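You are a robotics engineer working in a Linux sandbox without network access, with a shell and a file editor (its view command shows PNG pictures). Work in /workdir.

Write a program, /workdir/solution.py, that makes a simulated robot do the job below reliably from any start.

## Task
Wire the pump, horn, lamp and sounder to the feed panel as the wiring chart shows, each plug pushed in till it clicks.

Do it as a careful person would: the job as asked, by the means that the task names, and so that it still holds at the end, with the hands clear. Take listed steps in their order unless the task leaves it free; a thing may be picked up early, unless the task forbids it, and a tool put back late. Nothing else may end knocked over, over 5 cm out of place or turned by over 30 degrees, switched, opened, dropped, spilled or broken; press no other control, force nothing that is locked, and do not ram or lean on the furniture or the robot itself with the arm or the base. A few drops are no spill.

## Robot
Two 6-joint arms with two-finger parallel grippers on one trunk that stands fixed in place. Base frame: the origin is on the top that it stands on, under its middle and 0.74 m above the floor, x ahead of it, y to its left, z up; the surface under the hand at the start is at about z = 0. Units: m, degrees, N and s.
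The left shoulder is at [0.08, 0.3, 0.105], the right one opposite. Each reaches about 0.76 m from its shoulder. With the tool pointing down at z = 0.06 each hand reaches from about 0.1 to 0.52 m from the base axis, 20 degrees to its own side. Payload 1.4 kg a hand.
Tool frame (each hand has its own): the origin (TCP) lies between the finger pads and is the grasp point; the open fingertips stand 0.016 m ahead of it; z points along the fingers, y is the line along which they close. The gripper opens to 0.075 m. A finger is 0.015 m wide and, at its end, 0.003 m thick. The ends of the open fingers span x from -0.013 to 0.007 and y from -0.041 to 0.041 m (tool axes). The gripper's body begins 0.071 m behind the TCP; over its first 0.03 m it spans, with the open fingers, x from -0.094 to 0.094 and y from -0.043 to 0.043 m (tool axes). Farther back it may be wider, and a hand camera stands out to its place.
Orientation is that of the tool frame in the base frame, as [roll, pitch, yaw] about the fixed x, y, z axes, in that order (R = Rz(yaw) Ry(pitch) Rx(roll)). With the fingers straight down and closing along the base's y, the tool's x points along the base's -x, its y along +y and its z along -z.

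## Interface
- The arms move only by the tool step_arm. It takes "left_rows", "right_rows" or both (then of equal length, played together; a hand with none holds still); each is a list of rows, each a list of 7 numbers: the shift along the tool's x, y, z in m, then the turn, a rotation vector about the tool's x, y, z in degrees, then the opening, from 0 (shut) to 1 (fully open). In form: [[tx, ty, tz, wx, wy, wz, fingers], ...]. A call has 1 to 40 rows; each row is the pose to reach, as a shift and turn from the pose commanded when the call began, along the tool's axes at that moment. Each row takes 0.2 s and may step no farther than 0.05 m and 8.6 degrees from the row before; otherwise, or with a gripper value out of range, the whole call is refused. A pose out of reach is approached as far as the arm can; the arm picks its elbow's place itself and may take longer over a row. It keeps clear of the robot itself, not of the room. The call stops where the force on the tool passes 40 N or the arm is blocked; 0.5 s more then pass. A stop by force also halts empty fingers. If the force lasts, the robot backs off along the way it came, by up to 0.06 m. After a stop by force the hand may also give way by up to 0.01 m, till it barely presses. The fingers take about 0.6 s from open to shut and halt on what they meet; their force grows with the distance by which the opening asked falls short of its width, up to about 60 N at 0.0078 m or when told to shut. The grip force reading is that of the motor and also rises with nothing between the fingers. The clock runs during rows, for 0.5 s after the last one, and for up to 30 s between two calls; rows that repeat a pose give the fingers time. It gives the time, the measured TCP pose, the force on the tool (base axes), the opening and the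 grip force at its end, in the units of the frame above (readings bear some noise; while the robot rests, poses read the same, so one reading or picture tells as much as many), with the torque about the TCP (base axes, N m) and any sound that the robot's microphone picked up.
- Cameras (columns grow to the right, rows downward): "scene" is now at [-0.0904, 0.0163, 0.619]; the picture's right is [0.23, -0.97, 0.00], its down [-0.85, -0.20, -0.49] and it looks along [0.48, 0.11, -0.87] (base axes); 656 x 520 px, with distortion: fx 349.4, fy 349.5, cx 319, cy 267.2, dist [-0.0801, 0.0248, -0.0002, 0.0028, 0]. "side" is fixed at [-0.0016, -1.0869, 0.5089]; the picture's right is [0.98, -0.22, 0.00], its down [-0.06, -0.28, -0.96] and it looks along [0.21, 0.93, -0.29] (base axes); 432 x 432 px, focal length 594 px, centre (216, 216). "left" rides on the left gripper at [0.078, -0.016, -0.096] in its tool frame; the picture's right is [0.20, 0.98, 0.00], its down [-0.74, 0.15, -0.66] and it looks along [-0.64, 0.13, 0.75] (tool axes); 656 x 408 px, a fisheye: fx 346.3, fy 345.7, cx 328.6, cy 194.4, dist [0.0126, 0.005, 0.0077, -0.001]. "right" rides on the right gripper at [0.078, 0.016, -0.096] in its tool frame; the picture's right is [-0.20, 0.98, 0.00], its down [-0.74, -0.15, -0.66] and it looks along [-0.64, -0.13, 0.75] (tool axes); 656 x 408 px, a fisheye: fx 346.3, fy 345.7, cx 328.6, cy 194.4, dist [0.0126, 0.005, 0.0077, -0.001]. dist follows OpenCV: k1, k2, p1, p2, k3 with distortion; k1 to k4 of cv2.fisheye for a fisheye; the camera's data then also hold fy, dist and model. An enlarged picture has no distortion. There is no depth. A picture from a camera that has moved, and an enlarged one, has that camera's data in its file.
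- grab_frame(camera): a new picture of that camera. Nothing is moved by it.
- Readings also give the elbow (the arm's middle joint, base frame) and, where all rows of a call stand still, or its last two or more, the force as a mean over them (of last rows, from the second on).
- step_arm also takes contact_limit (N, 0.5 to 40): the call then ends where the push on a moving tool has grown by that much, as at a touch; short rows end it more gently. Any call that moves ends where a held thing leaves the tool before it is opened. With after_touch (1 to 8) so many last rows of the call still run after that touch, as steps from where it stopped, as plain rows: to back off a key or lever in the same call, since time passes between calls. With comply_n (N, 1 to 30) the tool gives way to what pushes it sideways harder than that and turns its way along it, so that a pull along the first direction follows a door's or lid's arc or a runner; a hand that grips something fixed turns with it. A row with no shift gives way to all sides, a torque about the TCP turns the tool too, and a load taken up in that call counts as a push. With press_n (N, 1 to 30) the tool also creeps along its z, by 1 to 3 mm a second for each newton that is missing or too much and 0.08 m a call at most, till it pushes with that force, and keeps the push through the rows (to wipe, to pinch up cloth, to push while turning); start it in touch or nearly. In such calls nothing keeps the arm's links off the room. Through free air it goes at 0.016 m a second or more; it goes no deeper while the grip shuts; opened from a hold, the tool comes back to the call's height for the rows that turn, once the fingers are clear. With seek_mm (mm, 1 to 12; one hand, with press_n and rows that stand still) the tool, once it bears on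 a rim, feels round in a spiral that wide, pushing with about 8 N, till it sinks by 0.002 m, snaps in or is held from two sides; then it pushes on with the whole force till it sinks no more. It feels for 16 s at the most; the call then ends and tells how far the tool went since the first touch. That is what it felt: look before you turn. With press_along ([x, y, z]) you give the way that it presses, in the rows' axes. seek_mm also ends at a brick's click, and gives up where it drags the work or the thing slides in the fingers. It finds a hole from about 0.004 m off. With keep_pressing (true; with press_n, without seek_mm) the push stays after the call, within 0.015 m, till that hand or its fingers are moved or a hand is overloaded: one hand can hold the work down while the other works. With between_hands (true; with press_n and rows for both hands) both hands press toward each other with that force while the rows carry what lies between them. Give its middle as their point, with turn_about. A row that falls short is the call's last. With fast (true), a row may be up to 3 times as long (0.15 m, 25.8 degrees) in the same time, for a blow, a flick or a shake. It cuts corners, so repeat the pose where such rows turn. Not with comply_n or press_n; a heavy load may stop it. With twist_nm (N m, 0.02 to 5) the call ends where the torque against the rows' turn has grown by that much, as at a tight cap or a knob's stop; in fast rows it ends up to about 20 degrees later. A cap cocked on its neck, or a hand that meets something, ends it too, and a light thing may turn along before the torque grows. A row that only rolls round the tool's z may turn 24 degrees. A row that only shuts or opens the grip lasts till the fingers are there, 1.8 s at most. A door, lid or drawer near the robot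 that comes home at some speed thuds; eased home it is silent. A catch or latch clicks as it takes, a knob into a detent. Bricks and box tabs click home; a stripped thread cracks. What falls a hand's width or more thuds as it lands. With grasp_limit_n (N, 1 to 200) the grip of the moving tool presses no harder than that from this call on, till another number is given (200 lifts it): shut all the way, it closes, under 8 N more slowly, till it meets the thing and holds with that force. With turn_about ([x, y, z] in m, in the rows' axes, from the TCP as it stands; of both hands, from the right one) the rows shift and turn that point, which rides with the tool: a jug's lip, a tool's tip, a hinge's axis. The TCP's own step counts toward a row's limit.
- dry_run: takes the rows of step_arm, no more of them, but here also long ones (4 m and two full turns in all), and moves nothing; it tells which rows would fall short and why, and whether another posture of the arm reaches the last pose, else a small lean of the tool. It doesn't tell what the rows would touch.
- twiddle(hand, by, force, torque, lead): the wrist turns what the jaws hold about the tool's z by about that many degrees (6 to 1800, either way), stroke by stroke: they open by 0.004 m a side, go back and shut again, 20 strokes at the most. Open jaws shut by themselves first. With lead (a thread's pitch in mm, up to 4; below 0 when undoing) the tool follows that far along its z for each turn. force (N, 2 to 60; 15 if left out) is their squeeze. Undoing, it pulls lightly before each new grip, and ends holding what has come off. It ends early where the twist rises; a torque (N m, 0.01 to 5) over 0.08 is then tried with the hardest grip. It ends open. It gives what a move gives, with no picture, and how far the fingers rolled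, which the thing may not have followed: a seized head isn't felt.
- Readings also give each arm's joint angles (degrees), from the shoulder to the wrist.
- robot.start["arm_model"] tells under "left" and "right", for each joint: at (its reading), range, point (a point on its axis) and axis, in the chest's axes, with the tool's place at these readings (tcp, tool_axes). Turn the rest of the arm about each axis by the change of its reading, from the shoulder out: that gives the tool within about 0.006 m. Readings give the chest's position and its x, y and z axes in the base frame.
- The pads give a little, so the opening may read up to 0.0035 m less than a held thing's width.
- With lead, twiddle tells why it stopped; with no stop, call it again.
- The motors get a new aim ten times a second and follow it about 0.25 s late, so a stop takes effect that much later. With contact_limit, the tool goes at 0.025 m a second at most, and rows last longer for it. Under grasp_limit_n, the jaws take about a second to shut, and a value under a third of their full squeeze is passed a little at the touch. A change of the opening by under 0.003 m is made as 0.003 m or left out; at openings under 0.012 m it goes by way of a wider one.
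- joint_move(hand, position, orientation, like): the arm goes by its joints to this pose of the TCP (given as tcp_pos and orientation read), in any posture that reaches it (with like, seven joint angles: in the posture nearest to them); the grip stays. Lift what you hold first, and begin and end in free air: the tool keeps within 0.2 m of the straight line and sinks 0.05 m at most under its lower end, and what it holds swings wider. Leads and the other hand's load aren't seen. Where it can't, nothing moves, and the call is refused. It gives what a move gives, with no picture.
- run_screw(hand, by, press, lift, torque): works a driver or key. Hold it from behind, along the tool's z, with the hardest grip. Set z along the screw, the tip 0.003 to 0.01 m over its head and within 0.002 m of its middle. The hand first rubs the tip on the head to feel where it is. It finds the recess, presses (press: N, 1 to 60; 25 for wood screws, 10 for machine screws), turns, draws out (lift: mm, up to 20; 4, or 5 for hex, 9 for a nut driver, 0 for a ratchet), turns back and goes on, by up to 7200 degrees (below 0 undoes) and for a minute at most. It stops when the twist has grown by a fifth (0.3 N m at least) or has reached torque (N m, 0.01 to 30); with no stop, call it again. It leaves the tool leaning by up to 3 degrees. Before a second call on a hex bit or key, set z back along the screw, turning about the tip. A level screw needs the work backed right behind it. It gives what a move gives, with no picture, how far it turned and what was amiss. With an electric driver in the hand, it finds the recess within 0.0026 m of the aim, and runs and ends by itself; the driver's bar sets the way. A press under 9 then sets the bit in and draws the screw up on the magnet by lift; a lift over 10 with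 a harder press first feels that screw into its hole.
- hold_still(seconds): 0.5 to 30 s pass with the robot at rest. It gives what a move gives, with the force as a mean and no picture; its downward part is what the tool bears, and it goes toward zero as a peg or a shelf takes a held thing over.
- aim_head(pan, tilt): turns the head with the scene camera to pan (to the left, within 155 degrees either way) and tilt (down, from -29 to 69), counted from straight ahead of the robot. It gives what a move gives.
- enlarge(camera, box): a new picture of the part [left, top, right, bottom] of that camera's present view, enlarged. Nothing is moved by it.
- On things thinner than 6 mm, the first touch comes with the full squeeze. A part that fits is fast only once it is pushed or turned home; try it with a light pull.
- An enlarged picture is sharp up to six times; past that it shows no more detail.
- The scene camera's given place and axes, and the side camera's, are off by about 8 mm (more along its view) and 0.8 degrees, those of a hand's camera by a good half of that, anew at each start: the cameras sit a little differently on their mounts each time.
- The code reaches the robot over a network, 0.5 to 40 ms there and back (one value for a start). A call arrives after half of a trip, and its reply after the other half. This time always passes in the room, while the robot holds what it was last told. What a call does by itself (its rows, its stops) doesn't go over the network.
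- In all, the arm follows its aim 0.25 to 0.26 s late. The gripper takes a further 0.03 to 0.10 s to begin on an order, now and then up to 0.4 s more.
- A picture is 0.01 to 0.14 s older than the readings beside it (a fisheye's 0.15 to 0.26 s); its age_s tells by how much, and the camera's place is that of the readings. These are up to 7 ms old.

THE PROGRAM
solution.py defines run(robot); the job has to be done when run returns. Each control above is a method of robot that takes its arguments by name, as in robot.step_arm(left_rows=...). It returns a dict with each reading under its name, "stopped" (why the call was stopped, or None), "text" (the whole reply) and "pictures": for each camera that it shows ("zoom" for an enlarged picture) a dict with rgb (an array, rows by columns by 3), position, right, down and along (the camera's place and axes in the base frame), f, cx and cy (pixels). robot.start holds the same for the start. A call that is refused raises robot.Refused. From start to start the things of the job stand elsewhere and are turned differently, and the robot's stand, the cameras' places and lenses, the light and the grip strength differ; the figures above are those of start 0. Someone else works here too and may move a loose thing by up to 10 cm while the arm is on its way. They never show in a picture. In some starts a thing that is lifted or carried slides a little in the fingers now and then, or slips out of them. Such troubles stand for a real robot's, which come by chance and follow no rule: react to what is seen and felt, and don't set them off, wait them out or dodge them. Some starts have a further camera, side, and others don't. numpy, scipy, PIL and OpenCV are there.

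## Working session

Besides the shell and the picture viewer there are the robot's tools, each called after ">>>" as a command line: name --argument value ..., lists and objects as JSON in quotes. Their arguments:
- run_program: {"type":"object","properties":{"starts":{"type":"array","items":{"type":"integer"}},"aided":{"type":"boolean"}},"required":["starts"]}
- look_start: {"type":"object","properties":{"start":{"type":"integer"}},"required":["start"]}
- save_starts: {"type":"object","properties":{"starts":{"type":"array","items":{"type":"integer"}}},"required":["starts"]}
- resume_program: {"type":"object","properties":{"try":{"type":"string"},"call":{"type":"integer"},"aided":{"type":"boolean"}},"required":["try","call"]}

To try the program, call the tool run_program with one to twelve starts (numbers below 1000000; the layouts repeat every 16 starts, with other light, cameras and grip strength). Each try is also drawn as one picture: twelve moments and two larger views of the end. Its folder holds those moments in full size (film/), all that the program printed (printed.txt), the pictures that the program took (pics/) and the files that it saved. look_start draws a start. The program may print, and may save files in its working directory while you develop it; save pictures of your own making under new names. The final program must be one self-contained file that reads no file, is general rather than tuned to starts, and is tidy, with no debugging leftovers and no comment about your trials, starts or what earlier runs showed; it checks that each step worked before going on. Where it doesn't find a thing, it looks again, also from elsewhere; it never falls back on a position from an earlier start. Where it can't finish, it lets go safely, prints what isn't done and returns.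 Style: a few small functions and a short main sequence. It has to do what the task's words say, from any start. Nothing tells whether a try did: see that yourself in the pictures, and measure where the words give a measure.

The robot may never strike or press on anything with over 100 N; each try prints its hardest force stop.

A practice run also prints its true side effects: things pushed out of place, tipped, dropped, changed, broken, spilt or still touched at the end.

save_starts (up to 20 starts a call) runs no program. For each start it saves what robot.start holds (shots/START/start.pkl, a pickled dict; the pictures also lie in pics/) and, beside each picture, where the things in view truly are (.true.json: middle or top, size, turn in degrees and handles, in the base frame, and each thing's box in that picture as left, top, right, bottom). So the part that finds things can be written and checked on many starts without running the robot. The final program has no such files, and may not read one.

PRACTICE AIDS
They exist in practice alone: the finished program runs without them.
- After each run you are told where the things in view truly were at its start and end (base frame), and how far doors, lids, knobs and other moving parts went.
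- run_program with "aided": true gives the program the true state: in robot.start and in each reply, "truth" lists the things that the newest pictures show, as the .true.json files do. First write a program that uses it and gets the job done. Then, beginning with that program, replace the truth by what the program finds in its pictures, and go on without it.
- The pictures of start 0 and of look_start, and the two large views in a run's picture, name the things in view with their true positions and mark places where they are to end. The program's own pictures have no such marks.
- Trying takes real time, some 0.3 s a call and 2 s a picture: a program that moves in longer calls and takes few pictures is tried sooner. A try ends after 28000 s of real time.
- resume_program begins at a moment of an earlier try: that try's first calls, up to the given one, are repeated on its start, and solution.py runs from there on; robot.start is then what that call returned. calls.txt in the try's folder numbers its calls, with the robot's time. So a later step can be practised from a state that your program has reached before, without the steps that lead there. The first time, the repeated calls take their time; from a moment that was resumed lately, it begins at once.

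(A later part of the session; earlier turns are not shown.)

```bash
cd /workdir && ls && wc -l src/*.py && cat mk.sh && cat src/0_head.py src/1_view.py src/2_arm.py
```

```text
base.py
bm.pkl
bm.py
bp.py
cal.py
cal2.py
d1.py
d2.py
d2all.py
d3.py
dev.txt
devlog.py
do.sh
dv.py
e1.py
e10.py
e11.py
e12.py
e13.py
e14.py
e15.py
e16.py
e17.py
e18.py
e2.py
e3.py
e4.py
e5.py
e6.py
e7.py
e8.py
e9.py
ed.py
first.pkl
lib.py
mk.sh
mont.py
pic.py
pics
pk.py
prog.py
rb.py
rp.py
runs
sb.py
sh2.py
shots
show.py
sid.py
sim0.py
solution.py
src
src_v1
src_v2
src_v3
src_v4
src_v5
start0
t1.py
t10.py
t11.py
t12.py
t13.py
t14.py
t15.py
t16.py
t17.py
t18.py
t19.py
t2.py
t20.py
t21.py
t22.py
t23.py
t24.py
t25.py
t26.py
t27.py
t28.py
t29.py
t2b.py
t3.py
t30.py
t31.py
t4.py
t5.py
t6.py
t7.py
t8.py
t9.py
tr.py
v0.py
views_004_start0.pkl
views_004_start16.pkl
x1.py
x2.py
x3.py
   70 src/0_head.py
   64 src/1_view.py
  182 src/2_arm.py
  141 src/3_find.py
   81 src/4_job.py
  159 src/5_fit.py
  365 src/6_plan.py
  228 src/7_act.py
   61 src/8_main.py
 1351 total
#!/bin/bash
# ./mk.sh [extra.py] : src/*.py (+ a dev file that overrides run) -> solution.py ; always also -> prog.py for offline tests
cat src/*.py > prog.py
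cat prog.py $1 > solution.py
"""Wire the devices to the feed panel as the wiring chart shows.

The head camera reads the chart and surveys the bench. One plug at a time is then picked up and pushed
into its socket, both under the hand's own camera, since the arms' readings alone are too coarse.
Lengths are in metres; angles are in degrees, except joint angles, which are in radians.
"""
import itertools
from collections import Counter
from contextlib import suppress
from dataclasses import dataclass, replace
from functools import cache

import cv2
import numpy as np
from scipy.optimize import least_squares, linear_sum_assignment
from scipy.spatial.transform import Rotation

AHEAD, LEFT, UP = np.eye(3)
RANDOM = np.random.default_rng(0)

# Sizes of the parts. A plug is placed by the rear end of its body.
BODY_RADIUS, BODY_LENGTH, PIN_LENGTH = 0.0074, 0.030, 0.009
FACE_RADIUS, SHOULDERS = 0.0059, (0.002, 0.0284)
RELIEF_RADII, RELIEF_LENGTH = (0.00445, 0.003), 0.011
CABLE_RADIUS, LEAD_REACH = 0.0022, 0.38
RING_RADIUS, HOLE_RADIUS, SOCKET_HEIGHT = 0.00975, 0.0034, 0.035
BLOCK_TOP, FEED_TOP, FEED_PITCH = 0.055, 0.075, 0.048
MOST_GAP = 0.0015

# Each colour as (log red/green, log blue/green), measured against the bench's wood.
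COLOURS = {"orange": (0.43, -0.68), "grey": (-0.15, 0.21), "brown": (0.28, -0.14), "purple": (0.36, 0.97)}

# The arm. TIP is the corner of the fingertips that comes lowest when the tool is tilted.
TIP = np.array([0.007, 0.0, 0.016])
FULL_GAP = 0.075
STIFFNESS = np.array([400, 400, 400, 10.5, 10.5, 10.5])
PARKED = np.radians([-100, 15, 70, 60, 90, 0])
READY = np.radians([0, -40, 115, 70, 90, 0])
RAISED = np.radians([0, -45, 120, 35, 90, 0])

# The grip for plugging in: tilted so that the fingers clear the blocks, near the rear end of the body.
TILT, LEAST_TILT, GRIP_ALONG, GRIP_DEPTH = 35, 28, 0.0055, 0.0045
OPEN_GAP, CABLE_GAP, GRIPPED_GAP, HOVER = 0.026, 0.018, 0.0135, 0.1


class Trouble(Exception):
    """A step did not work out."""


def unit(vector):
    return vector / np.linalg.norm(vector, axis=-1, keepdims=True)


def length(vector):
    return np.linalg.norm(vector, axis=-1)


def turn(axis, degrees):
    return cv2.Rodrigues(np.radians(degrees) * axis)[0]


def bearing(vector):
    return np.degrees(np.arctan2(vector[1], vector[0]))


def tool_axes(heading, tilt=TILT, roll=0):
    """The tool pointing down and `tilt` toward `heading`, then rolled about that heading."""
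    return turn(UP, heading) @ turn(AHEAD, roll) @ turn(LEFT, 180 - tilt)


# ---------------------------------------------------------------- pictures

class View:
    """An enlarged (and so undistorted) picture together with its camera."""

    def __init__(self, picture):
        self.rgb = picture["rgb"]
        self.eye = np.array(picture["position"])
        self.axes = camera_axes(picture)
        self.focal = picture["f"]
        self.middle = np.array([picture["cx"], picture["cy"]])

    def pixels(self, points):
        local = (points - self.eye) @ self.axes
        return local[..., :2] / np.maximum(local[..., 2:], 0.01) * self.focal + self.middle

    def rays(self, pixels):
        flat = (pixels - self.middle) / self.focal
        return unit(flat @ self.axes[:, :2].T + self.axes[:, 2])

    def at_height(self, pixels, height):
        rays = self.rays(pixels)
        return self.eye + rays * (height - self.eye[2]) / rays[..., 2:]

    def sample(self, image, points):
        """The values of an image where a grid of points in space appears in it; 0 outside."""
        return cv2.remap(image, self.pixels(points).astype(np.float32), None, cv2.INTER_LINEAR)


def camera_axes(picture):
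    return np.column_stack([picture[key] for key in ("right", "down", "along")])


def enlarge(robot, camera, frame, local):
    """Enlarge the part of a camera's frame that holds these points, given in the camera's axes."""
    lens = np.array([[frame["f"], 0, frame["cx"]], [0, frame.get("fy", frame["f"]), frame["cy"]], [0, 0, 1]])
    project = cv2.fisheye.projectPoints if frame.get("model") == "fisheye" else cv2.projectPoints
    pixels = project(local[:, None], np.zeros(3), np.zeros(3), lens, np.array(frame.get("dist", [0.0] * 5)))[0][:, 0]
    size = np.array(frame["rgb"].shape[1::-1])
    low = np.clip(pixels.min(0), 0, size - 60)
    high = np.clip(pixels.max(0), low + 60, size)
    return robot.enlarge(camera=camera, box=[int(v) for v in (*low, *high)])["pictures"]["zoom"]


def corners(low, high):
    return np.array(list(itertools.product(*zip(low, high))), float)


class Head:
    """The scene camera."""

    def __init__(self, robot):
        self.robot, self.frame = robot, None

    def aim(self, pan):
        self.robot.aim_head(pan=pan, tilt=57)
        self.frame = self.robot.grab_frame(camera="scene")["pictures"]["scene"]

    def look(self, low, high):
        """A view of the box between two corners."""
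        local = (corners(low, high) - self.frame["position"]) @ camera_axes(self.frame)
        return View(enlarge(self.robot, "scene", self.frame, local))


# ---------------------------------------------------------------- the arms

def in_short_steps(poses):
    """The same way, with poses added wherever a step is too long for one row."""
    steps = [poses[0][:2]]
    for goal, goal_axes, *_ in poses[1:]:
        tip, axes = steps[-1]
        rotation = cv2.Rodrigues(goal_axes @ axes.T)[0]
        count = int(max(length(goal - tip) / 0.04, np.degrees(length(rotation.T)[0]) / 7.5)) + 1
        steps += [(tip + share * (goal - tip), cv2.Rodrigues(share * rotation)[0] @ axes)
                  for share in np.arange(1, count + 1) / count]
    return steps


class Arm:
    """One arm with its kinematics and its camera. A pose is the place of TIP and the tool's axes."""

    def __init__(self, robot, name):
        self.robot, self.name, self.reading = robot, name, robot.start
        model, chest = robot.start["arm_model"][name], np.array(robot.start["chest axes"])
        self.moving = np.ptp(model["range"], axis=1) > 0
        self.rest = np.radians(model["at"])[self.moving]
        self.limits = np.radians(model["range"])[self.moving].T
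        self.pivots = np.array(model["point"])[self.moving] @ chest + robot.start["chest position"]
        self.spindles = unit(np.array(model["axis"])[self.moving] @ chest)
        self.rest_axes = Rotation.from_matrix((np.array(model["tool_axes"]) @ chest).T).as_matrix()
        self.rest_tip = np.array(model["tcp"]) @ chest + robot.start["chest position"] + self.rest_axes @ TIP
        self.frame = robot.start["pictures"][name]
        self.eye = (self.frame["position"] - self.tip) @ self.axes
        self.eye_axes = self.axes.T @ camera_axes(self.frame)
        self.offset, self.skew, self.heard = np.zeros(3), np.eye(3), ""
        self.opening = min(self.gap / FULL_GAP, 1)

    @property
    def joints(self):
        return np.radians(self.reading[self.name + "_joint angles"])[self.moving]

    @property
    def axes(self):
        return Rotation.from_euler("xyz", self.reading[self.name + "_orientation"], degrees=True).as_matrix()

    @property
    def true_axes(self):
        return self.skew @ self.axes

    @property
    def tip(self):
        return self.reading[self.name + "_tcp_pos"] + self.axes @ TIP

    @property
    def gap(self):
        return self.reading[self.name + "_finger_gap"]

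    @property
    def force(self):
        return self.reading[self.name + "_contact_force"]

    def forward(self, joints):
        """The pose at these joint angles, and its Jacobian."""
        axes, shift, spindles, pivots = np.eye(3), np.zeros(3), [], []
        for spindle, pivot, angle in zip(self.spindles, self.pivots, joints - self.rest):
            spindles.append(axes @ spindle)
            pivots.append(axes @ pivot + shift)
            axes = axes @ cv2.Rodrigues(spindle * angle)[0]
            shift = pivots[-1] - axes @ pivot
        tip = axes @ self.rest_tip + shift
        return tip, axes @ self.rest_axes, np.hstack([np.cross(spindles, tip - pivots), spindles]).T

    def solve(self, tip, axes, margin=0):
        """Joint angles for a pose that stay `margin` degrees inside their limits, or None."""
        joints = self.rest.copy()
        joints[0] = np.radians(bearing(tip - 0.2 * axes[:, 2] - self.pivots[0])) * self.spindles[0, 2]
        joints[5] = np.radians((bearing(-axes[:, 0]) - np.degrees(joints[0]) * self.spindles[0, 2] + 180) % 360 - 180)
        joints[5] *= self.spindles[5, 2]
        weights = np.array([1, 1, 1, 0.2, 0.2, 0.2])
        for _ in range(30):
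            at, held, jacobian = self.forward(joints)
            error = np.r_[tip - at, cv2.Rodrigues(axes @ held.T)[0][:, 0]]
            if np.abs(error).max() < 1e-4:
                room = min((joints - self.limits[0]).min(), (self.limits[1] - joints).min())
                return joints if room > np.radians(margin) else None
            scaled = jacobian * weights[:, None]
            change = np.linalg.solve(scaled.T @ scaled + 1e-4 * np.eye(6), scaled.T @ (error * weights))
            joints = np.clip(joints + change / max(1, np.abs(change).max() / 0.4), *(self.limits + [[-0.2], [0.2]]))
        return None

    def path(self, start, goal, pace=0.03, arch=None):
        """Poses that turn the joints evenly. With `arch`, the fingertips keep to a line that arches by so much."""
        first, last = self.forward(start)[0], self.forward(goal)[0]
        extent = max(np.abs(goal - start).max() * 0.45, length(goal - start) * 0.3, length(last - first))
        poses = []
        for share in np.linspace(0, 1, int((extent + 6 * (arch or 0)) / pace) + 2):
            joints = start + share * (goal - start)
            for _ in range(0 if arch is None else 3):
                at, _, jacobian = self.forward(joints)
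                joints[:3] += np.linalg.solve(jacobian[:3, :3], first + share * (last - first) - at)
            tip, axes, _ = self.forward(joints)
            outward = unit((tip - self.pivots[0]) * (1, 1, 0))
            poses.append((tip + (arch or 0) * np.sin(np.pi * share) * unit(UP + 0.6 * outward), axes))
        return poses

    def rows(self, poses):
        """Poses as the robot takes them. The first stands for the pose commanded now."""
        tcps, axes = [pose[0] - pose[1] @ TIP for pose in poses], [pose[1] for pose in poses]
        turns = Rotation.from_matrix(axes[0].T @ np.array(axes[1:])).as_rotvec(degrees=True)
        for before, rotation in zip(turns, turns[1:]):
            if length(rotation - before) > 180:
                rotation -= 360 * unit(rotation)
        rows = np.c_[(tcps[1:] - tcps[0]) @ axes[0], turns, np.full(len(turns), self.opening)]
        return {self.name + "_rows": rows.tolist()}

    def can_follow(self, poses):
        """Whether these poses are in reach and keep the arm off the robot itself."""
        some = [poses[index] for index in np.unique(np.linspace(0, len(poses) - 1, 41).round().astype(int))]
        return "every row is in reach" in self.robot.dry_run(**self.rows(some))["text"]

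    def reaches(self, *poses):
        """Whether the arm can go from READY through these poses, well within its joints' limits."""
        postures = [self.solve(*pose, margin=5) for pose in poses]
        if any(posture is None for posture in postures):
            return False
        return self.can_follow(self.path(self.joints, READY, 0.09) + self.path(READY, postures[0], 0.06, 0.04) + list(poses))

    def play(self, poses):
        poses = in_short_steps(poses)
        for first in range(0, len(poses) - 1, 40):
            self.reading = self.robot.step_arm(**self.rows(poses[first:first + 41]))
            self.heard += "".join(line for line in self.reading["text"].splitlines() if "heard" in line)
            if self.reading["stopped"]:
                raise Trouble(f"the {self.name} arm was stopped: {self.reading['stopped']}")

    def follow(self, path):
        self.play(path + path[-1:] * 2)
        if length(self.tip - path[-1][0]) > 0.025:
            raise Trouble(f"the {self.name} arm fell short of its aim")

    def swing(self, goal):
        self.follow(self.path(self.joints, goal))

    def go(self, tip, axes, pace=0.03):
        """Bring the fingertips to a pose, as straight as the robot's own body allows."""
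        goal = self.solve(tip, axes)
        for arch in (0, 0.04, 0.08) if goal is not None else ():
            path = self.path(self.joints, goal, pace, arch)
            if self.can_follow(path):
                return self.follow(path)
        raise Trouble(f"a pose is out of the {self.name} arm's reach")

    def shift(self, by, pace=0.02):
        """Move the commanded pose without turning it."""
        count = int(length(by) / pace) + 1
        self.play([(self.tip + min(step / count, 1) * by, self.axes) for step in range(count + 2)])

    def settle(self, goal):
        """Shift until the readings put the fingertips at `goal`: the joints' friction makes them lag."""
        for gain in (1, 0.8, 0.8):
            if length(goal - self.tip) > 0.0012:
                self.shift(gain * (goal - self.tip))

    def lower(self, most):
        """Go down by `most`, or until the hand rests lightly on something: then it lags behind or feels it."""
        free = 7
        for height in self.tip[2] - np.arange(0.0025, most + 0.001, 0.0025):
            self.shift(-0.0025 * UP)
            free = min(free, self.force[2])
            if self.tip[2] > height + 0.003 or self.force[2] > max(free, 1) + 6:
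                return

    def set_gap(self, gap):
        self.opening = gap / FULL_GAP
        self.play([(self.tip, self.axes)] * 2)

    def look(self, point, radius):
        """A view of everything within `radius` of a point."""
        local = ((point - self.tip) @ self.true_axes - self.eye) @ self.eye_axes
        across = unit(np.cross([0, 1, 0], local))
        square = local + radius * np.array([across, -across, np.cross(unit(local), across), np.cross(across, unit(local))])
        view = View(enlarge(self.robot, self.name, self.frame, square))
        view.eye, view.axes = self.tip + self.true_axes @ self.eye, self.skew @ view.axes
        return view
```

```bash
cd /workdir && cat src/6_plan.py src/8_main.py
```

```text
# ---------------------------------------------------------------- planning

class Bench:
    """One survey: the loose plugs, the cables and the fixed obstacles."""

    def __init__(self, head, arms, sockets, failures):
        self.sockets, self.failures, self.views, self.cables = sockets, failures, [], {}
        self.middle = np.mean([socket.place for socket in sockets if socket.feed], 0)
        for y in self.middle[1] + np.array([0.26, -0.26]):
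            self.add(head.look((0.03, y - 0.31, 0), (self.middle[0] + 0.04, y + 0.31, 0.06)))
        self.leads = [(view, {colour: cv2.morphologyEx(masks[colour], cv2.MORPH_OPEN, np.ones((2, 2))) for colour in COLOURS})
                      for view, masks in self.views]
        for socket in sockets:
            socket.seated = socket.seated and self.shows_plug(socket)
        self.boxes = obstacles(sockets, self.middle)
        self.plugs = {colour: self.loose_plugs(colour, 0.55) for colour in COLOURS}
        missing = [colour for colour in COLOURS if len(self.plugs[colour]) < len(self.empty_sockets(colour))]
        if missing:
            self.look_again(arms)
            self.plugs.update({colour: self.loose_plugs(colour, 0.4) for colour in missing})

    def add(self, view):
        self.views.append((view, colour_masks(view)))

    def look_again(self, arms):
        """Look for the missing plugs with the hands' cameras, to both sides of each arm."""
        for arm in arms:
            arm.skew = np.eye(3)
            arm.swing(READY)
            for roll in (-90, 90):
                arm.swing(READY + np.radians([0, 0, 0, 0, 0, roll]))
                view = arm.look((arm.tip - 0.1 * arm.axes[:, 0]) * (1, 1, 0), 0.18)
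                view.eye -= arm.offset
                with suppress(Trouble):
                    self.add(view)
            arm.swing(READY)
            arm.swing(PARKED)

    def shows_plug(self, socket):
        body = grid(socket.place - AHEAD * BODY_LENGTH / 2, AHEAD, LEFT, (0.01, 0.005), 0.001)
        return max(view.sample(masks[socket.colour], body).mean() for view, masks in self.views) > 0.2

    def empty_sockets(self, colour):
        return [socket for socket in self.sockets if socket.colour == colour and not socket.seated]

    def anchors(self, colour):
        return [socket.place for socket in self.sockets if socket.colour == colour and socket.seated]

    def failures_at(self, thing):
        return sum(other.colour == thing.colour and length(other.rear - thing.rear) < 0.015 for other in self.failures)

    def loose_plugs(self, colour, least):
        """A lead's loose plugs. One on which two tries have failed is left out, so that its cable is pulled."""
        found = []
        for view, masks in self.views if self.empty_sockets(colour) else ():
            for plug in find_plugs(view, masks, colour, BODY_RADIUS):
                raised = view.at_height(view.pixels(plug.middle), SOCKET_HEIGHT) + AHEAD * BODY_LENGTH / 2
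                if any(length(raised - socket.place) < (0.06 if socket.colour == colour else 0.012)
                       for socket in self.sockets if socket.seated):
                    continue
                if plug.middle[0] > self.middle[0] + 0.015:
                    on_top = view.at_height(view.pixels(plug.rear), BLOCK_TOP + BODY_RADIUS)
                    plug = replace(plug, rear=on_top, score=plug.score - 0.25)
                if plug.score > least and 0 < plug.middle[0] < self.middle[0] + 0.03 and abs(plug.middle - self.middle)[1] < 0.52:
                    found.append(plug)
        plugs = []
        for plug in sorted(found, key=lambda plug: -plug.score):
            if self.failures_at(plug) < 2 and all(length(plug.middle - other.middle) > 0.04 for other in plugs):
                plugs.append(plug)
        return plugs[:len(self.empty_sockets(colour))]

    def pairs(self, colour):
        """Each empty socket of a lead with the loose plug meant for it, or with None where that is hidden."""
        sockets = self.empty_sockets(colour)
        orders = itertools.permutations(self.plugs[colour] + [None] * (len(sockets) - len(self.plugs[colour])))
        return min((list(zip(sockets, order)) for order in orders),
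                   key=lambda pairs: sum(length(plug.middle - socket.place) ** 2 for socket, plug in pairs if plug))

    def clutter(self, points, colour, others=COLOURS):
        """The share of these points on which a lead of another colour lies."""
        covered = [view.sample(solid[other], points) for view, solid in self.leads for other in others if other != colour]
        return np.max(covered, 0).mean() if covered else 0

    def crosses(self, start, end, colour, ends):
        """Whether another lead with so many of its ends plugged in lies across the way between two points."""
        leads, way = [other for other in COLOURS if len(self.anchors(other)) == ends], unit(end - start)
        strip = grid((start + end) / 2, way, np.cross(UP, way), (length(end - start) / 2 + 0.01, 0.01), 0.001)
        return self.clutter(strip, colour, leads) * strip[..., 0].size > 30

    def runs_under_loop(self, start, end, colour):
        """Whether a lead that is plugged in at both ends covers this lead between two of its points."""
        line = np.linspace(start, end, 50)[None]
        shown = max(view.sample(np.maximum(masks[colour], masks["black"]), line).mean() for view, masks in self.views)
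        return (1 - shown) * length(end - start) > 0.002 and self.crosses(start, end, colour, 2)

    def follow_cable(self, colour, start):
        """The stretches of a cable in their order, from the one nearest to `start` on."""
        if colour not in self.cables:
            self.cables[colour] = [find_cable(view, masks, colour, CABLE_RADIUS) for view, masks in self.views[:2]]
        stretches, course = sum(self.cables[colour], []), []
        while stretches and (not course or min(length(stretch.rear - start) for stretch in stretches) < 0.09):
            course.append(min(stretches, key=lambda stretch: length(stretch.rear - start)))
            start = course[-1].rear
            stretches = [stretch for stretch in stretches if length(stretch.rear - start) > 0.014]
        return course

    def clearance(self, points):
        """The least distance from these points to an obstacle; negative inside one."""
        beyond = np.maximum(self.boxes[:, None, 0] - points, points - self.boxes[:, None, 1])
        return (length(np.maximum(beyond, 0)) + np.minimum(beyond.max(2), 0)).min()


class LooseEnd:
    """The end of a lead that is meant for a socket: its plug, if that is seen, and its cable from there on."""

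    def __init__(self, bench, socket, plug):
        self.socket, self.plug, colour = socket, plug, socket.colour
        if plug:
            self.stretches = bench.follow_cable(colour, plug.rear)
        else:
            other_ends = bench.anchors(colour) + [other.rear for other in bench.plugs[colour]] + [bench.middle]
            self.stretches = bench.follow_cable(colour, other_ends[0])[::-1]
        course = [stretch.rear for stretch in self.stretches]
        self.course = np.array([plug.middle if plug else (course or [socket.place])[0] + 0.001 * UP] + course)
        self.along = np.r_[0, np.cumsum(length(np.diff(self.course, axis=0)))]
        way_back = (self.course[0] - socket.place)[1] * np.sign((self.course[0] - self.course[-1])[1])
        lifted = np.flatnonzero(self.along[:-1] < np.clip(way_back, 0.08, 0.3))
        self.snagged = max((self.along[index + 1] for index in lifted
                            if bench.runs_under_loop(*self.course[index:index + 2], colour)), default=0)

    def drawn(self, index, laid):
        """How far the plug is drawn along, and where to, if a point of the course is taken to `laid`."""
        pivot = np.searchsorted(self.along, self.along[index] - 0.06)
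        course = np.r_[self.course[:pivot + 1], [laid]]
        along = np.r_[self.along[:pivot + 1], self.along[pivot] + length(laid - self.course[pivot])]
        by = along[-1] - self.along[index]
        return by, np.array([np.interp(by, along, values) for values in course.T])


def obstacles(sockets, middle):
    """Boxes, as two corners each, round the panel, the chart, the devices, the seated plugs and the robot."""
    boxes = [middle + np.array([(0, -0.105, -0.1), (0.065, 0.105, FEED_TOP - SOCKET_HEIGHT)]),
             middle + np.array([(0.11, -0.28, -0.1), (0.25, 0.28, 0.27)]),
             [(-0.05, -0.05, -0.1), (0.045, 0.05, 0.7)]]
    boxes += [[(0.0, y - 0.045, -0.1), (0.105, y + 0.045, 0.14)] for y in (-0.3, 0.3)]
    for socket in sockets:
        if not socket.feed:
            boxes.append(socket.place + np.array([(0, -0.025, -0.1), (0.022, 0.025, BLOCK_TOP - SOCKET_HEIGHT)]))
            boxes.append(socket.place + np.array([(0.025, -0.042, -0.1), (0.1, 0.042, 0.085)]))
        if socket.seated:
            boxes.append(socket.place + np.array([(-0.065, -0.009, -0.1), (0, 0.009, 0.007)]))
    return np.array(boxes)


def hand_points(arm):
    """Points on the outside of the hand with its fingers ready to grip, from TIP in the tool's axes."""
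    half = OPEN_GAP / 2
    rungs = [[(back, half + thick, z), (front, half + thick, z)] for back, front, thick, z in (
        (0.007, -0.004, 0.003, 0.016), (0.007, -0.027, 0.008, -0.01), (0.007, -0.045, 0.014, -0.029),
        (0.007, -0.09, 0.022, -0.055), (0.03, -0.094, 0.033, -0.07), (0.04, -0.094, 0.033, -0.11), (0.04, -0.04, 0.03, -0.2))]
    side = np.concatenate([np.linspace(*np.linspace(low, high, 4, axis=1), 6).reshape(-1, 3)
                           for low, high in zip(rungs, rungs[1:])])
    return np.r_[side - TIP, side * (1, -1, 1) - TIP, arm.eye + corners([-0.014] * 3, [0.014] * 3)]


@dataclass
class Grasp:
    """How a hand takes a plug: how far along it, and how the tool is swivelled, tilted and rolled against it."""
    arm: Arm
    along: float
    swivel: float
    tilt: float
    roll: float
    gap: float = OPEN_GAP

    def pose(self, plug):
        heading = bearing(plug.aim) + self.swivel
        depth = min(GRIP_DEPTH, BODY_RADIUS - 0.009 * np.sin(np.radians(abs(self.roll))))
        tip = plug.rear + self.along * plug.aim - depth * turn(UP, heading) @ turn(AHEAD, self.roll) @ UP
        return tip, tool_axes(heading, self.tilt, self.roll)

    def above(self, plug, height):
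        """The pose from which the hand looks at the plug and comes down on it."""
        tip, axes = self.pose(plug)
        return tip + height * unit(0.6 * UP - axes[:, 2]), axes

    def cost(self, plug, bench):
        """How awkward this grasp is; infinite where it is out of reach or the hand would not fit."""
        arm, (tip, axes) = self.arm, self.pose(plug)
        hand, high = hand_points(arm) @ axes.T, self.above(plug, HOVER)[0]
        room = bench.clearance(tip + hand)
        if room < 0.001 or bench.clearance(high + hand) < 0.01 or length(tip + axes @ arm.eye - arm.pivots[1]) < 0.085:
            return np.inf
        if any(arm.solve(place + arm.offset, axes, 6) is None for place in (tip, high)):
            return np.inf
        forward = unit(np.cross(axes[:, 1], UP))
        under = grid(tip + 0.003 * forward, forward, np.cross(UP, forward), (0.009, self.gap / 2 + 0.004), 0.002)
        eyes = np.linspace(tip, high, 5)[:3] + axes @ arm.eye
        hidden = bench.clearance(np.linspace(plug.rear, eyes, 25)[3:].reshape(-1, 3)) < 0.003
        return (15 * bench.clutter(under + 0.003 * UP, plug.colour) + 200 * max(0.012 - room, 0) + 5 * hidden
                + abs(self.roll) / 15 + abs((self.swivel + 90) % 180 - 90) / 15 + abs(self.tilt - 30) / 100
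                + 4 * max(length(tip - arm.pivots[0]) - 0.4, 0) + 1.5 * bench.failures_at(plug))

    def is_clear(self, plug):
        """Whether the arm keeps off the robot's own body, with some room to spare."""
        plug = replace(plug, rear=plug.rear + self.arm.offset)
        tip, axes = self.pose(plug)
        inward = unit((self.arm.pivots[0] - tip) * (1, 1, 0))
        return self.arm.reaches(self.above(plug, HOVER), (tip, axes), (tip + 0.01 * inward, axes))


def pose_before(arm, held, ring, roll, back, up=0.0):
    """The hand's pose that points a held plug at a socket, its pin this far before it and above it."""
    axes = tool_axes(0, TILT, roll)
    axes = Rotation.align_vectors([AHEAD], [axes @ held.aim])[0].as_matrix() @ axes
    return ring - back * AHEAD + up * UP - axes @ held.point, arm.skew.T @ axes


def find_roll(arm, held, ring, spare):
    """The least roll of the tool with which an arm can push a held plug into a socket, or None."""
    most = 50 if abs(ring[1] - arm.pivots[0, 1]) < 0.12 else 10
    for roll in sorted(range(-most, most + 1, 10), key=abs):
        places = ((0.015, 0.05), (0.026 + spare, 0), (-0.012 - spare, 0))
        if arm.reaches(*(pose_before(arm, held, ring, roll, back, up) for back, up in places)):
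            return roll
    return None


def find_tilts(arms, socket):
    """For each arm that can serve a socket, the tilt at which it should grip the plug."""
    tilts = {}
    for arm in arms:
        ring = socket.place + arm.offset
        tilt = TILT if length(ring - arm.pivots[0]) > 0.29 else LEAST_TILT
        holds = [Plug("", (GRIP_DEPTH * UP - GRIP_ALONG * AHEAD) @ axes, AHEAD @ axes)
                 for axes in (tool_axes(0, angle) for angle in {tilt, LEAST_TILT})]
        if all(find_roll(arm, held, ring, 0.008) is not None for held in holds):
            tilts[arm] = tilt
    return tilts


def cheapest(grasps, plug, bench):
    for cost, grasp in sorted(((grasp.cost(plug, bench), grasp) for grasp in grasps), key=lambda pair: pair[0]):
        if cost < np.inf and grasp.is_clear(plug):
            return cost, grasp
    return np.inf, None


def plugging_grasps(socket, swivels=(0, 10, -10, 20, -20), rolls=(0, 8, -8)):
    return [Grasp(arm, GRIP_ALONG, swivel, tilt, roll) for arm, tilt in socket.tilts.items()
            for swivel in swivels for roll in rolls]


def moving_grasps(arms):
    return [Grasp(arm, along, 0, tilt, roll) for arm in arms for along in (0.011, 0.018, 0.004)
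            for tilt in (10, 25, 40) for roll in (0, 12, -12, 22, -22)]


def cable_grasps(arms):
    return [Grasp(arm, 0, swivel, tilt, 0, CABLE_GAP) for arm in arms for swivel in (0, 180) for tilt in (10, 30)]


def free_place(plug, grasp, socket, bench):
    """A clear place near the plug where this grasp can lay it and from where it can be plugged in."""
    options = [(x, y, swing) for x in np.arange(0.16, bench.middle[0] - 0.07, 0.02)
               for y in plug.rear[1] + np.arange(-0.24, 0.25, 0.03) for swing in range(-140, 141, 20)]
    direct = plugging_grasps(socket, (0,), (0,))
    for x, y, swing in sorted(options, key=lambda o: np.hypot(o[0] - plug.rear[0], o[1] - plug.rear[1]) + abs(o[2]) / 700):
        laid = replace(plug, rear=np.array([x, y, BODY_RADIUS]), aim=turn(UP, bearing(plug.aim) + swing) @ AHEAD)
        sprung = replace(laid, aim=turn(UP, -swing / 3) @ laid.aim)
        if (length(laid.rear - plug.rear) > 0.03 and abs(y - bench.middle[1]) < 0.38
                and all(length(laid.rear - anchor) < LEAD_REACH for anchor in bench.anchors(plug.colour))
                and bench.clutter(grid(laid.middle, AHEAD, LEFT, (0.028, 0.028), 0.002), plug.colour) < 0.01
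                and grasp.cost(laid, bench) < np.inf
                and all(cheapest(direct, pose, bench)[0] < 0.8 for pose in (laid, sprung)) and grasp.is_clear(laid)):
            return laid
    return None


def plan_plugging(bench, arms, end):
    cost, grasp = cheapest(plugging_grasps(end.socket), end.plug, bench)
    return cost, plug_in, grasp, end.plug, end.socket


def plan_moving(bench, arms, end):
    cost, grasp = cheapest(moving_grasps(arms), end.plug, bench)
    laid = free_place(end.plug, grasp, end.socket, bench) if cost < np.inf else None
    return cost if laid else np.inf, move_plug, grasp, end.plug, laid


def pull_cost(bench, end, index, laid):
    """How risky it is, and how little is gained, to take a point of a cable's course to `laid`."""
    colour, taken, trail = end.socket.colour, end.course[index], end.along[index]
    by, trailing = end.drawn(index, laid)
    if by < 0.035 or (laid - taken) @ (taken - end.course[0]) < 0:
        return np.inf
    if abs(laid[1] - bench.middle[1]) > 0.34 or not 0.12 < laid[0] < bench.middle[0] - 0.09:
        return np.inf
    if any(1.08 * length(taken - anchor) < max(length(laid - anchor), 0.16) for anchor in bench.anchors(colour)):
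        return np.inf
    pushed = sum(max(length(taken - other.rear) - length(laid - other.rear), 0) for other in bench.plugs[colour])
    crossed = sum(cost * bench.crosses(taken, laid, colour, ends) for ends, cost in enumerate((0.6, 3, 15)))
    room = bench.clearance(np.array([trailing, end.course[0] + laid - taken]))
    return (crossed + 40 * pushed + 12 * max(end.snagged - by, 0) + 2 * (trail < end.snagged)
            + 30 * max(0.08 - room, 0) + 3 * trail + 3 * length(laid - taken))


def plan_pulling(bench, arms, end):
    """Take the cable of an awkward, snagged or hidden plug, and draw that plug into the open."""
    plans = []
    for index, stretch in enumerate(end.stretches, 1):
        if 0.045 < end.along[index] < 0.3:
            grasps = [(grasp.cost(stretch, bench) + 1 - stretch.score, grasp) for grasp in cable_grasps(arms)]
            for reach, heading in itertools.product((0.08, 0.14, 0.2), range(0, 360, 30)):
                laid = replace(stretch, rear=stretch.rear + reach * turn(UP, heading) @ AHEAD)
                effort = pull_cost(bench, end, index, laid.rear)
                plans += [(cost + effort, grasp, stretch, laid) for cost, grasp in grasps if cost + effort < np.inf]
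    for cost, grasp, stretch, laid in sorted(plans, key=lambda plan: plan[0]):
        if grasp.cost(laid, bench) < 2 and grasp.is_clear(stretch) and grasp.is_clear(laid):
            return cost, pull_cable, grasp, stretch, laid
    return (np.inf,)


def delay(bench, socket):
    """How long a socket can wait. Leads near the sockets go first, since seated plugs would cover them.

    The device's end comes before the feed's, and wide loops are closed last, as they lie taut across the other leads.
    """
    distance = min((bench.middle[0] - plug.middle[0] for plug in bench.plugs[socket.colour]), default=0.3)
    closing = [3 + 10 * length(anchor - socket.place) for anchor in bench.anchors(socket.colour)]
    return 60 * min(distance, 0.12) + 20 * distance + max(closing, default=6 * socket.feed)


def choose_step(bench, arms, tries):
    """The best step to take next: plug in, or first move a plug or pull its cable. What was tried before counts less."""
    options = []
    for socket, plug in itertools.chain(*map(bench.pairs, COLOURS)):
        end, efforts = LooseEnd(bench, socket, plug), {plan_pulling: 3}
        if plug:
            snag = 6 + 12 * end.snagged if end.snagged else 0
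            efforts.update({plan_plugging: snag, plan_moving: snag + 1.5})
        options += [(delay(bench, socket) + effort + tries[socket, planner] / 2, planner, end) for planner, effort in efforts.items()]
    best = (np.inf,)
    for extra, planner, end in sorted(options, key=lambda option: option[0]):
        if extra < best[0]:
            cost, *step = planner(bench, arms, end)
            if cost + extra < best[0]:
                best = cost + extra, (end.socket, planner), *step
    if best[0] == np.inf:
        return None
    tries[best[1]] += 1
    return best[2:]


def choose_pressing(bench, tries):
    """The step that pushes a plug home again where a tug on its lead has drawn it out a little."""
    for socket in bench.sockets:
        if socket.gap > MOST_GAP and tries[socket] < 2:
            tries[socket] += 1
            plug = Plug(socket.colour, socket.place - (BODY_LENGTH + socket.gap) * AHEAD, AHEAD)
            grasp = cheapest(plugging_grasps(socket, (0,), range(-40, 41, 10)), plug, bench)[1]
            if grasp:
                return press_in, grasp, plug
    return None

# ---------------------------------------------------------------- the job

def get_ready(robot, head, arms):
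    """Calibrate both arms and read the job. Gives the sockets."""
    for arm in arms:
        arm.shift(0.01 * UP - 0.04 * AHEAD)
        calibrate_camera(arm)
        arm.swing(READY)
        arm.swing(PARKED)
    sockets = read_job_from_somewhere(head)
    for arm in arms:
        arm.swing(READY)
        calibrate_reach(arm, sockets)
        arm.swing(READY)
        arm.swing(PARKED)
    for socket in sockets:
        socket.tilts = find_tilts(arms, socket)
    return sockets


def carry_out(step, failures):
    action, grasp, *targets = step
    try:
        action(grasp, *targets)
    except (Trouble, grasp.arm.robot.Refused) as trouble:
        print(f"Starting afresh: {trouble}.")
        failures.append(targets[0])
    withdraw(grasp, targets[0])


def wire_up(head, arms, sockets):
    """Survey the bench and take one step, again and again, until a survey shows every plug fully seated."""
    tries, failures = Counter(), []
    for _ in range(60):
        bench = Bench(head, arms, sockets, failures)
        if all(socket.seated for socket in sockets):
            gaps = np.array([measure_gap(head, socket) for socket in sockets])
            for socket, gap in zip(sockets, gaps - np.median(gaps)):
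                socket.gap = gap
            step = choose_pressing(bench, tries)
            if not step:
                return
        else:
            step = choose_step(bench, arms, tries)
        if step:
            carry_out(step, failures)
        elif failures:
            failures.clear()
        else:
            raise Trouble("no loose plug can be reached")


def run(robot):
    head, arms, sockets = Head(robot), [Arm(robot, "left"), Arm(robot, "right")], []
    try:
        sockets = get_ready(robot, head, arms)
        wire_up(head, arms, sockets)
    except (Trouble, robot.Refused) as trouble:
        print(f"Giving up: {trouble}.")
    missing = [f"{socket.colour} plug in {socket.name}" for socket in sockets if not socket.seated or socket.gap > MOST_GAP]
    print("Not done: " + (", ".join(missing) or "the whole job") if missing or not sockets else "All plugs are seated.")
```

```bash
cd /workdir && cat src/7_act.py
```

```text
# ---------------------------------------------------------------- handling the leads

def hover(grasp, target):
    """Bring the open hand over something that the head camera saw. Gives it in the arm's coordinates."""
    arm = grasp.arm
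    target = replace(target, rear=target.rear + arm.offset)
    arm.opening, arm.skew = grasp.gap / FULL_GAP, np.eye(3)
    arm.swing(READY)
    arm.go(*grasp.above(target, HOVER))
    return target


def sight(arm, expected, finder, window):
    """Find with the hand's camera what is expected within `window` of a place."""
    view = arm.look(expected.middle, window + 0.03)
    found = [thing for thing in finder(view, colour_masks(view), expected.colour, expected.rear[2])
             if length(np.cross(thing.rear - expected.rear, unit(expected.rear - view.eye))) < window]
    if not found:
        raise Trouble(f"the {expected.colour} lead is not where it was seen")
    return view, found


def measure_plug(view, guess, deep, least=0.27):
    ray, across = unit(guess.middle - view.eye), unit(np.cross(UP, guess.aim))
    shifts = np.array([deep * ray, 0.003 * across, 0.003 * np.cross(ray, across)])
    plug = fit_plug(view, guess, shifts, np.array([0.1 * across, 0.06 * UP]))
    if plug.score < least:
        raise Trouble(f"the {guess.colour} plug cannot be made out")
    return plug


def in_hand(arm, plug):
    return replace(plug, rear=(plug.rear - arm.tip) @ arm.true_axes, aim=plug.aim @ arm.true_axes)


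def in_room(arm, held):
    return replace(held, rear=arm.tip + arm.true_axes @ held.rear, aim=arm.true_axes @ held.aim)


def check_grip(arm, gap, colour):
    if abs(arm.gap - gap) > 0.0022:
        raise Trouble(f"the fingers do not hold the {colour} lead as they should")


def grip(arm, gap, colour):
    arm.set_gap(0)
    try:
        check_grip(arm, gap, colour)
    except Trouble:
        arm.set_gap(OPEN_GAP)
        raise


def take_hold(grasp, plug):
    """Come down on a plug in steps, looking at it anew each time, and grip it. Gives its pose in the hand."""
    arm, expected = grasp.arm, hover(grasp, plug)
    view, found = sight(arm, expected, find_plugs, 0.05)
    found = [other for other in found if other.aim @ expected.aim > 0.8]
    if not found:
        raise Trouble(f"the {plug.colour} plug has turned")
    plug = measure_plug(view, found[0], 0.012, 0.33)
    arm.go(*grasp.above(plug, 0.04))
    plug = measure_plug(arm.look(plug.middle, 0.035), plug, 0.006)
    arm.settle(grasp.above(plug, 0.018)[0])
    plug = measure_plug(arm.look(plug.middle, 0.03), plug, 0.004)
    arm.settle(grasp.pose(plug)[0] + 0.007 * UP)
    arm.lower(0.01)
    plug = measure_plug(arm.look(plug.middle, 0.03), plug, 0.004)
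    if length(arm.tip - grasp.pose(plug)[0]) > 0.007:
        raise Trouble(f"the fingers did not get round the {plug.colour} plug")
    held = in_hand(arm, plug)
    grip(arm, GRIPPED_GAP, plug.colour)
    return replace(held, rear=held.rear * (1, 0, 1), aim=unit(held.aim * (1, 0, 1)))


def lift(arm, height):
    arm.shift(height * unit(0.6 * UP - arm.axes[:, 2]), 0.012)


def lay_down(grasp, laid):
    """Lay what the hand holds at a place in the head camera's coordinates, and let go."""
    arm = grasp.arm
    tip, axes = grasp.pose(laid)
    arm.go(tip + arm.offset + 0.035 * UP, axes, 0.015)
    arm.shift(-0.012 * UP, 0.008)
    arm.lower(0.04)
    arm.set_gap(grasp.gap)


def move_plug(grasp, plug, laid):
    """Lay a plug where it can be gripped better."""
    take_hold(grasp, plug)
    lift(grasp.arm, 0.05)
    lay_down(grasp, laid)


def pull_cable(grasp, stretch, laid):
    """Draw a plug that cannot be gripped or seen into the open by its cable."""
    arm, expected = grasp.arm, hover(grasp, stretch)
    for height, window in ((0.05, 0.035), (0.035, 0.02), (0.032, 0.015)):
        found = [other for other in sight(arm, expected, find_cable, window)[1] if abs(other.aim @ expected.aim) > 0.8]
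        nearest = min(found, key=lambda other: length(other.rear - expected.rear), default=expected)
        expected = replace(expected, rear=nearest.rear + nearest.aim * ((expected.rear - nearest.rear) @ nearest.aim))
        arm.go(*grasp.above(expected, height))
    arm.settle(expected.rear + 0.023 * UP)
    arm.lower(0.045)
    grip(arm, 2 * CABLE_RADIUS - 0.0015, stretch.colour)
    arm.shift(0.015 * UP, 0.008)
    lay_down(grasp, laid)


def measure_held(arm, held, ring):
    """The plug's pose in the hand, in which it may have slid. It shows best against the bare bench."""
    poses = [(ring + (-0.1, aside, 0.03), tool_axes(0, 12)) for aside in sorted(np.arange(-5, 6) * 0.04, key=abs)]
    arm.go(*next(filter(arm.reaches, poses), poses[0]), pace=0.02)
    check_grip(arm, GRIPPED_GAP, held.colour)
    guess, across = in_room(arm, held), arm.true_axes[:, 1]
    upward = np.cross(guess.aim, across)
    shifts = np.array([0.004 * guess.aim, 0.0007 * across, 0.002 * upward])
    plug = fit_plug(arm.look(guess.middle, 0.028), guess, shifts, np.array([0.015 * across, 0.08 * upward]))
    held = in_hand(arm, plug)
    if plug.score < 0.2 or not -0.003 < -held.rear @ held.aim < 0.013 or not 21 < np.degrees(np.arcsin(held.aim[2])) < 47:
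        raise Trouble(f"the {held.colour} plug has slid in the fingers")
    return held


def sight_ring(arm, held, ring, roll):
    """Find a socket's ring from above it, where the plug does not hide it."""
    for aside in np.sign(arm.pivots[0, 1]) * np.array([0.02, -0.025]):
        with suppress(Trouble):
            arm.go(*pose_before(arm, held, ring + aside * LEFT, roll, 0.015, 0.05), pace=0.02)
            arm.skew = find_skew(arm.look(ring, 0.15)) @ arm.skew
            view = arm.look(ring, 0.045)
            for found in sorted(find_rings(view, ring, (0.045, 0.04)), key=lambda found: length(found - ring)):
                return measure_ring(view, found, 0.002, 0.008, 0.25)
    raise Trouble("the socket's ring is not in view")


def measure_ring(view, guess, across, deep, least):
    ring, seen = fit_ring(view, guess, across, deep)
    if seen < least:
        raise Trouble("the socket's ring cannot be made out")
    return ring


def creep(arm, held, ring, backs):
    """Move the pin along the socket's axis in steps, steering back onto that axis with each."""
    for back in backs:
        arm.shift((ring - back * AHEAD - in_room(arm, held).point) * (1, 0.7, 0.7))


def line_up(arm, held, ring):
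    """Bring the pin into the mouth of the hole, looking at the socket's ring anew on the way. Gives the ring's place."""
    roll = find_roll(arm, held, ring, 0.004)
    if roll is None:
        raise Trouble(f"the {held.colour} plug cannot be brought to its socket as it is held")
    ring = sight_ring(arm, held, ring, roll)
    arm.go(*pose_before(arm, held, ring, roll, 0.026), pace=0.015)
    for backs, across in (((0.024, 0.021), 0.003), ((0.018, 0.015), 0.0015)):
        creep(arm, held, ring, backs)
        ring = measure_ring(arm.look(ring, 0.024), ring, across, 0.0015, 0.1)
    creep(arm, held, ring, (0.011, 0.007, 0.004, 0.001, -0.002))
    return ring


def push_home(arm, held, ring, steps):
    """Push a plug whose pin is in the hole ever harder, at last rocking it. Tells whether it clicked.

    The wrist is soft, so each joint is commanded ahead by what the push will bend it back.
    """
    pin, axes, aim = arm.true_axes @ held.point, arm.axes, arm.joints
    arm.heard, clicks = "", 0
    with suppress(Trouble):
        for step in range(steps):
            rock = turn(turn(AHEAD, 60 * step) @ UP, 0.35 * min(step, 18) if step > 5 else 0)
            depth = (arm.tip + pin - ring) @ AHEAD + 0.0007
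            straight = arm.solve(ring + depth * AHEAD - rock @ pin, rock @ axes)
            clicks += "snap" in arm.heard
            if straight is None or clicks > 1:
                break
            leaning = straight + arm.forward(straight)[2][:3].T @ (min(3 + 3 * step, 16) * AHEAD) / STIFFNESS
            arm.play([arm.forward(aim + share * (leaning - aim)) for share in (0, 0.5, 1, 1)])
            aim = leaning
        arm.play([arm.forward(aim + share * (arm.joints - aim)) for share in np.linspace(0, 1, 9)])
    return "snap" in arm.heard


def plug_in(grasp, plug, socket):
    """Take a plug from the bench and seat it in its socket."""
    arm, ring = grasp.arm, socket.place + grasp.arm.offset
    held = take_hold(grasp, plug)
    lift(arm, 0.05)
    for _ in range(3):
        held = measure_held(arm, held, ring)
        ring = line_up(arm, held, ring)
        if push_home(arm, held, ring, 24):
            socket.seated = True
            arm.set_gap(OPEN_GAP)
            return
        arm.shift(-0.025 * AHEAD, 0.008)
    raise Trouble(f"the {plug.colour} plug did not click into {socket.name}")


def press_in(grasp, plug):
    """Push a seated plug fully home."""
    arm, held = grasp.arm, take_hold(grasp, plug)
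    push_home(arm, held, in_room(arm, held).point, 5)
    arm.set_gap(OPEN_GAP)


def withdraw(grasp, source):
    """Put back what the hand may still hold, and park the arm."""
    arm = grasp.arm
    if arm.opening == 0 and arm.gap > 0.002:
        with suppress(Trouble):
            lift(arm, max(0.075 - arm.tip[2], 0))
            lay_down(grasp, source)
    for height in (0.11, 0.15, 0.19):
        with suppress(Trouble):
            arm.set_gap(grasp.gap)
        with suppress(Trouble):
            lift(arm, max(height - arm.tip[2], 0.01))
        with suppress(Trouble):
            arm.go(*arm.forward(READY)[:2])
            break
    arm.swing(PARKED)
```

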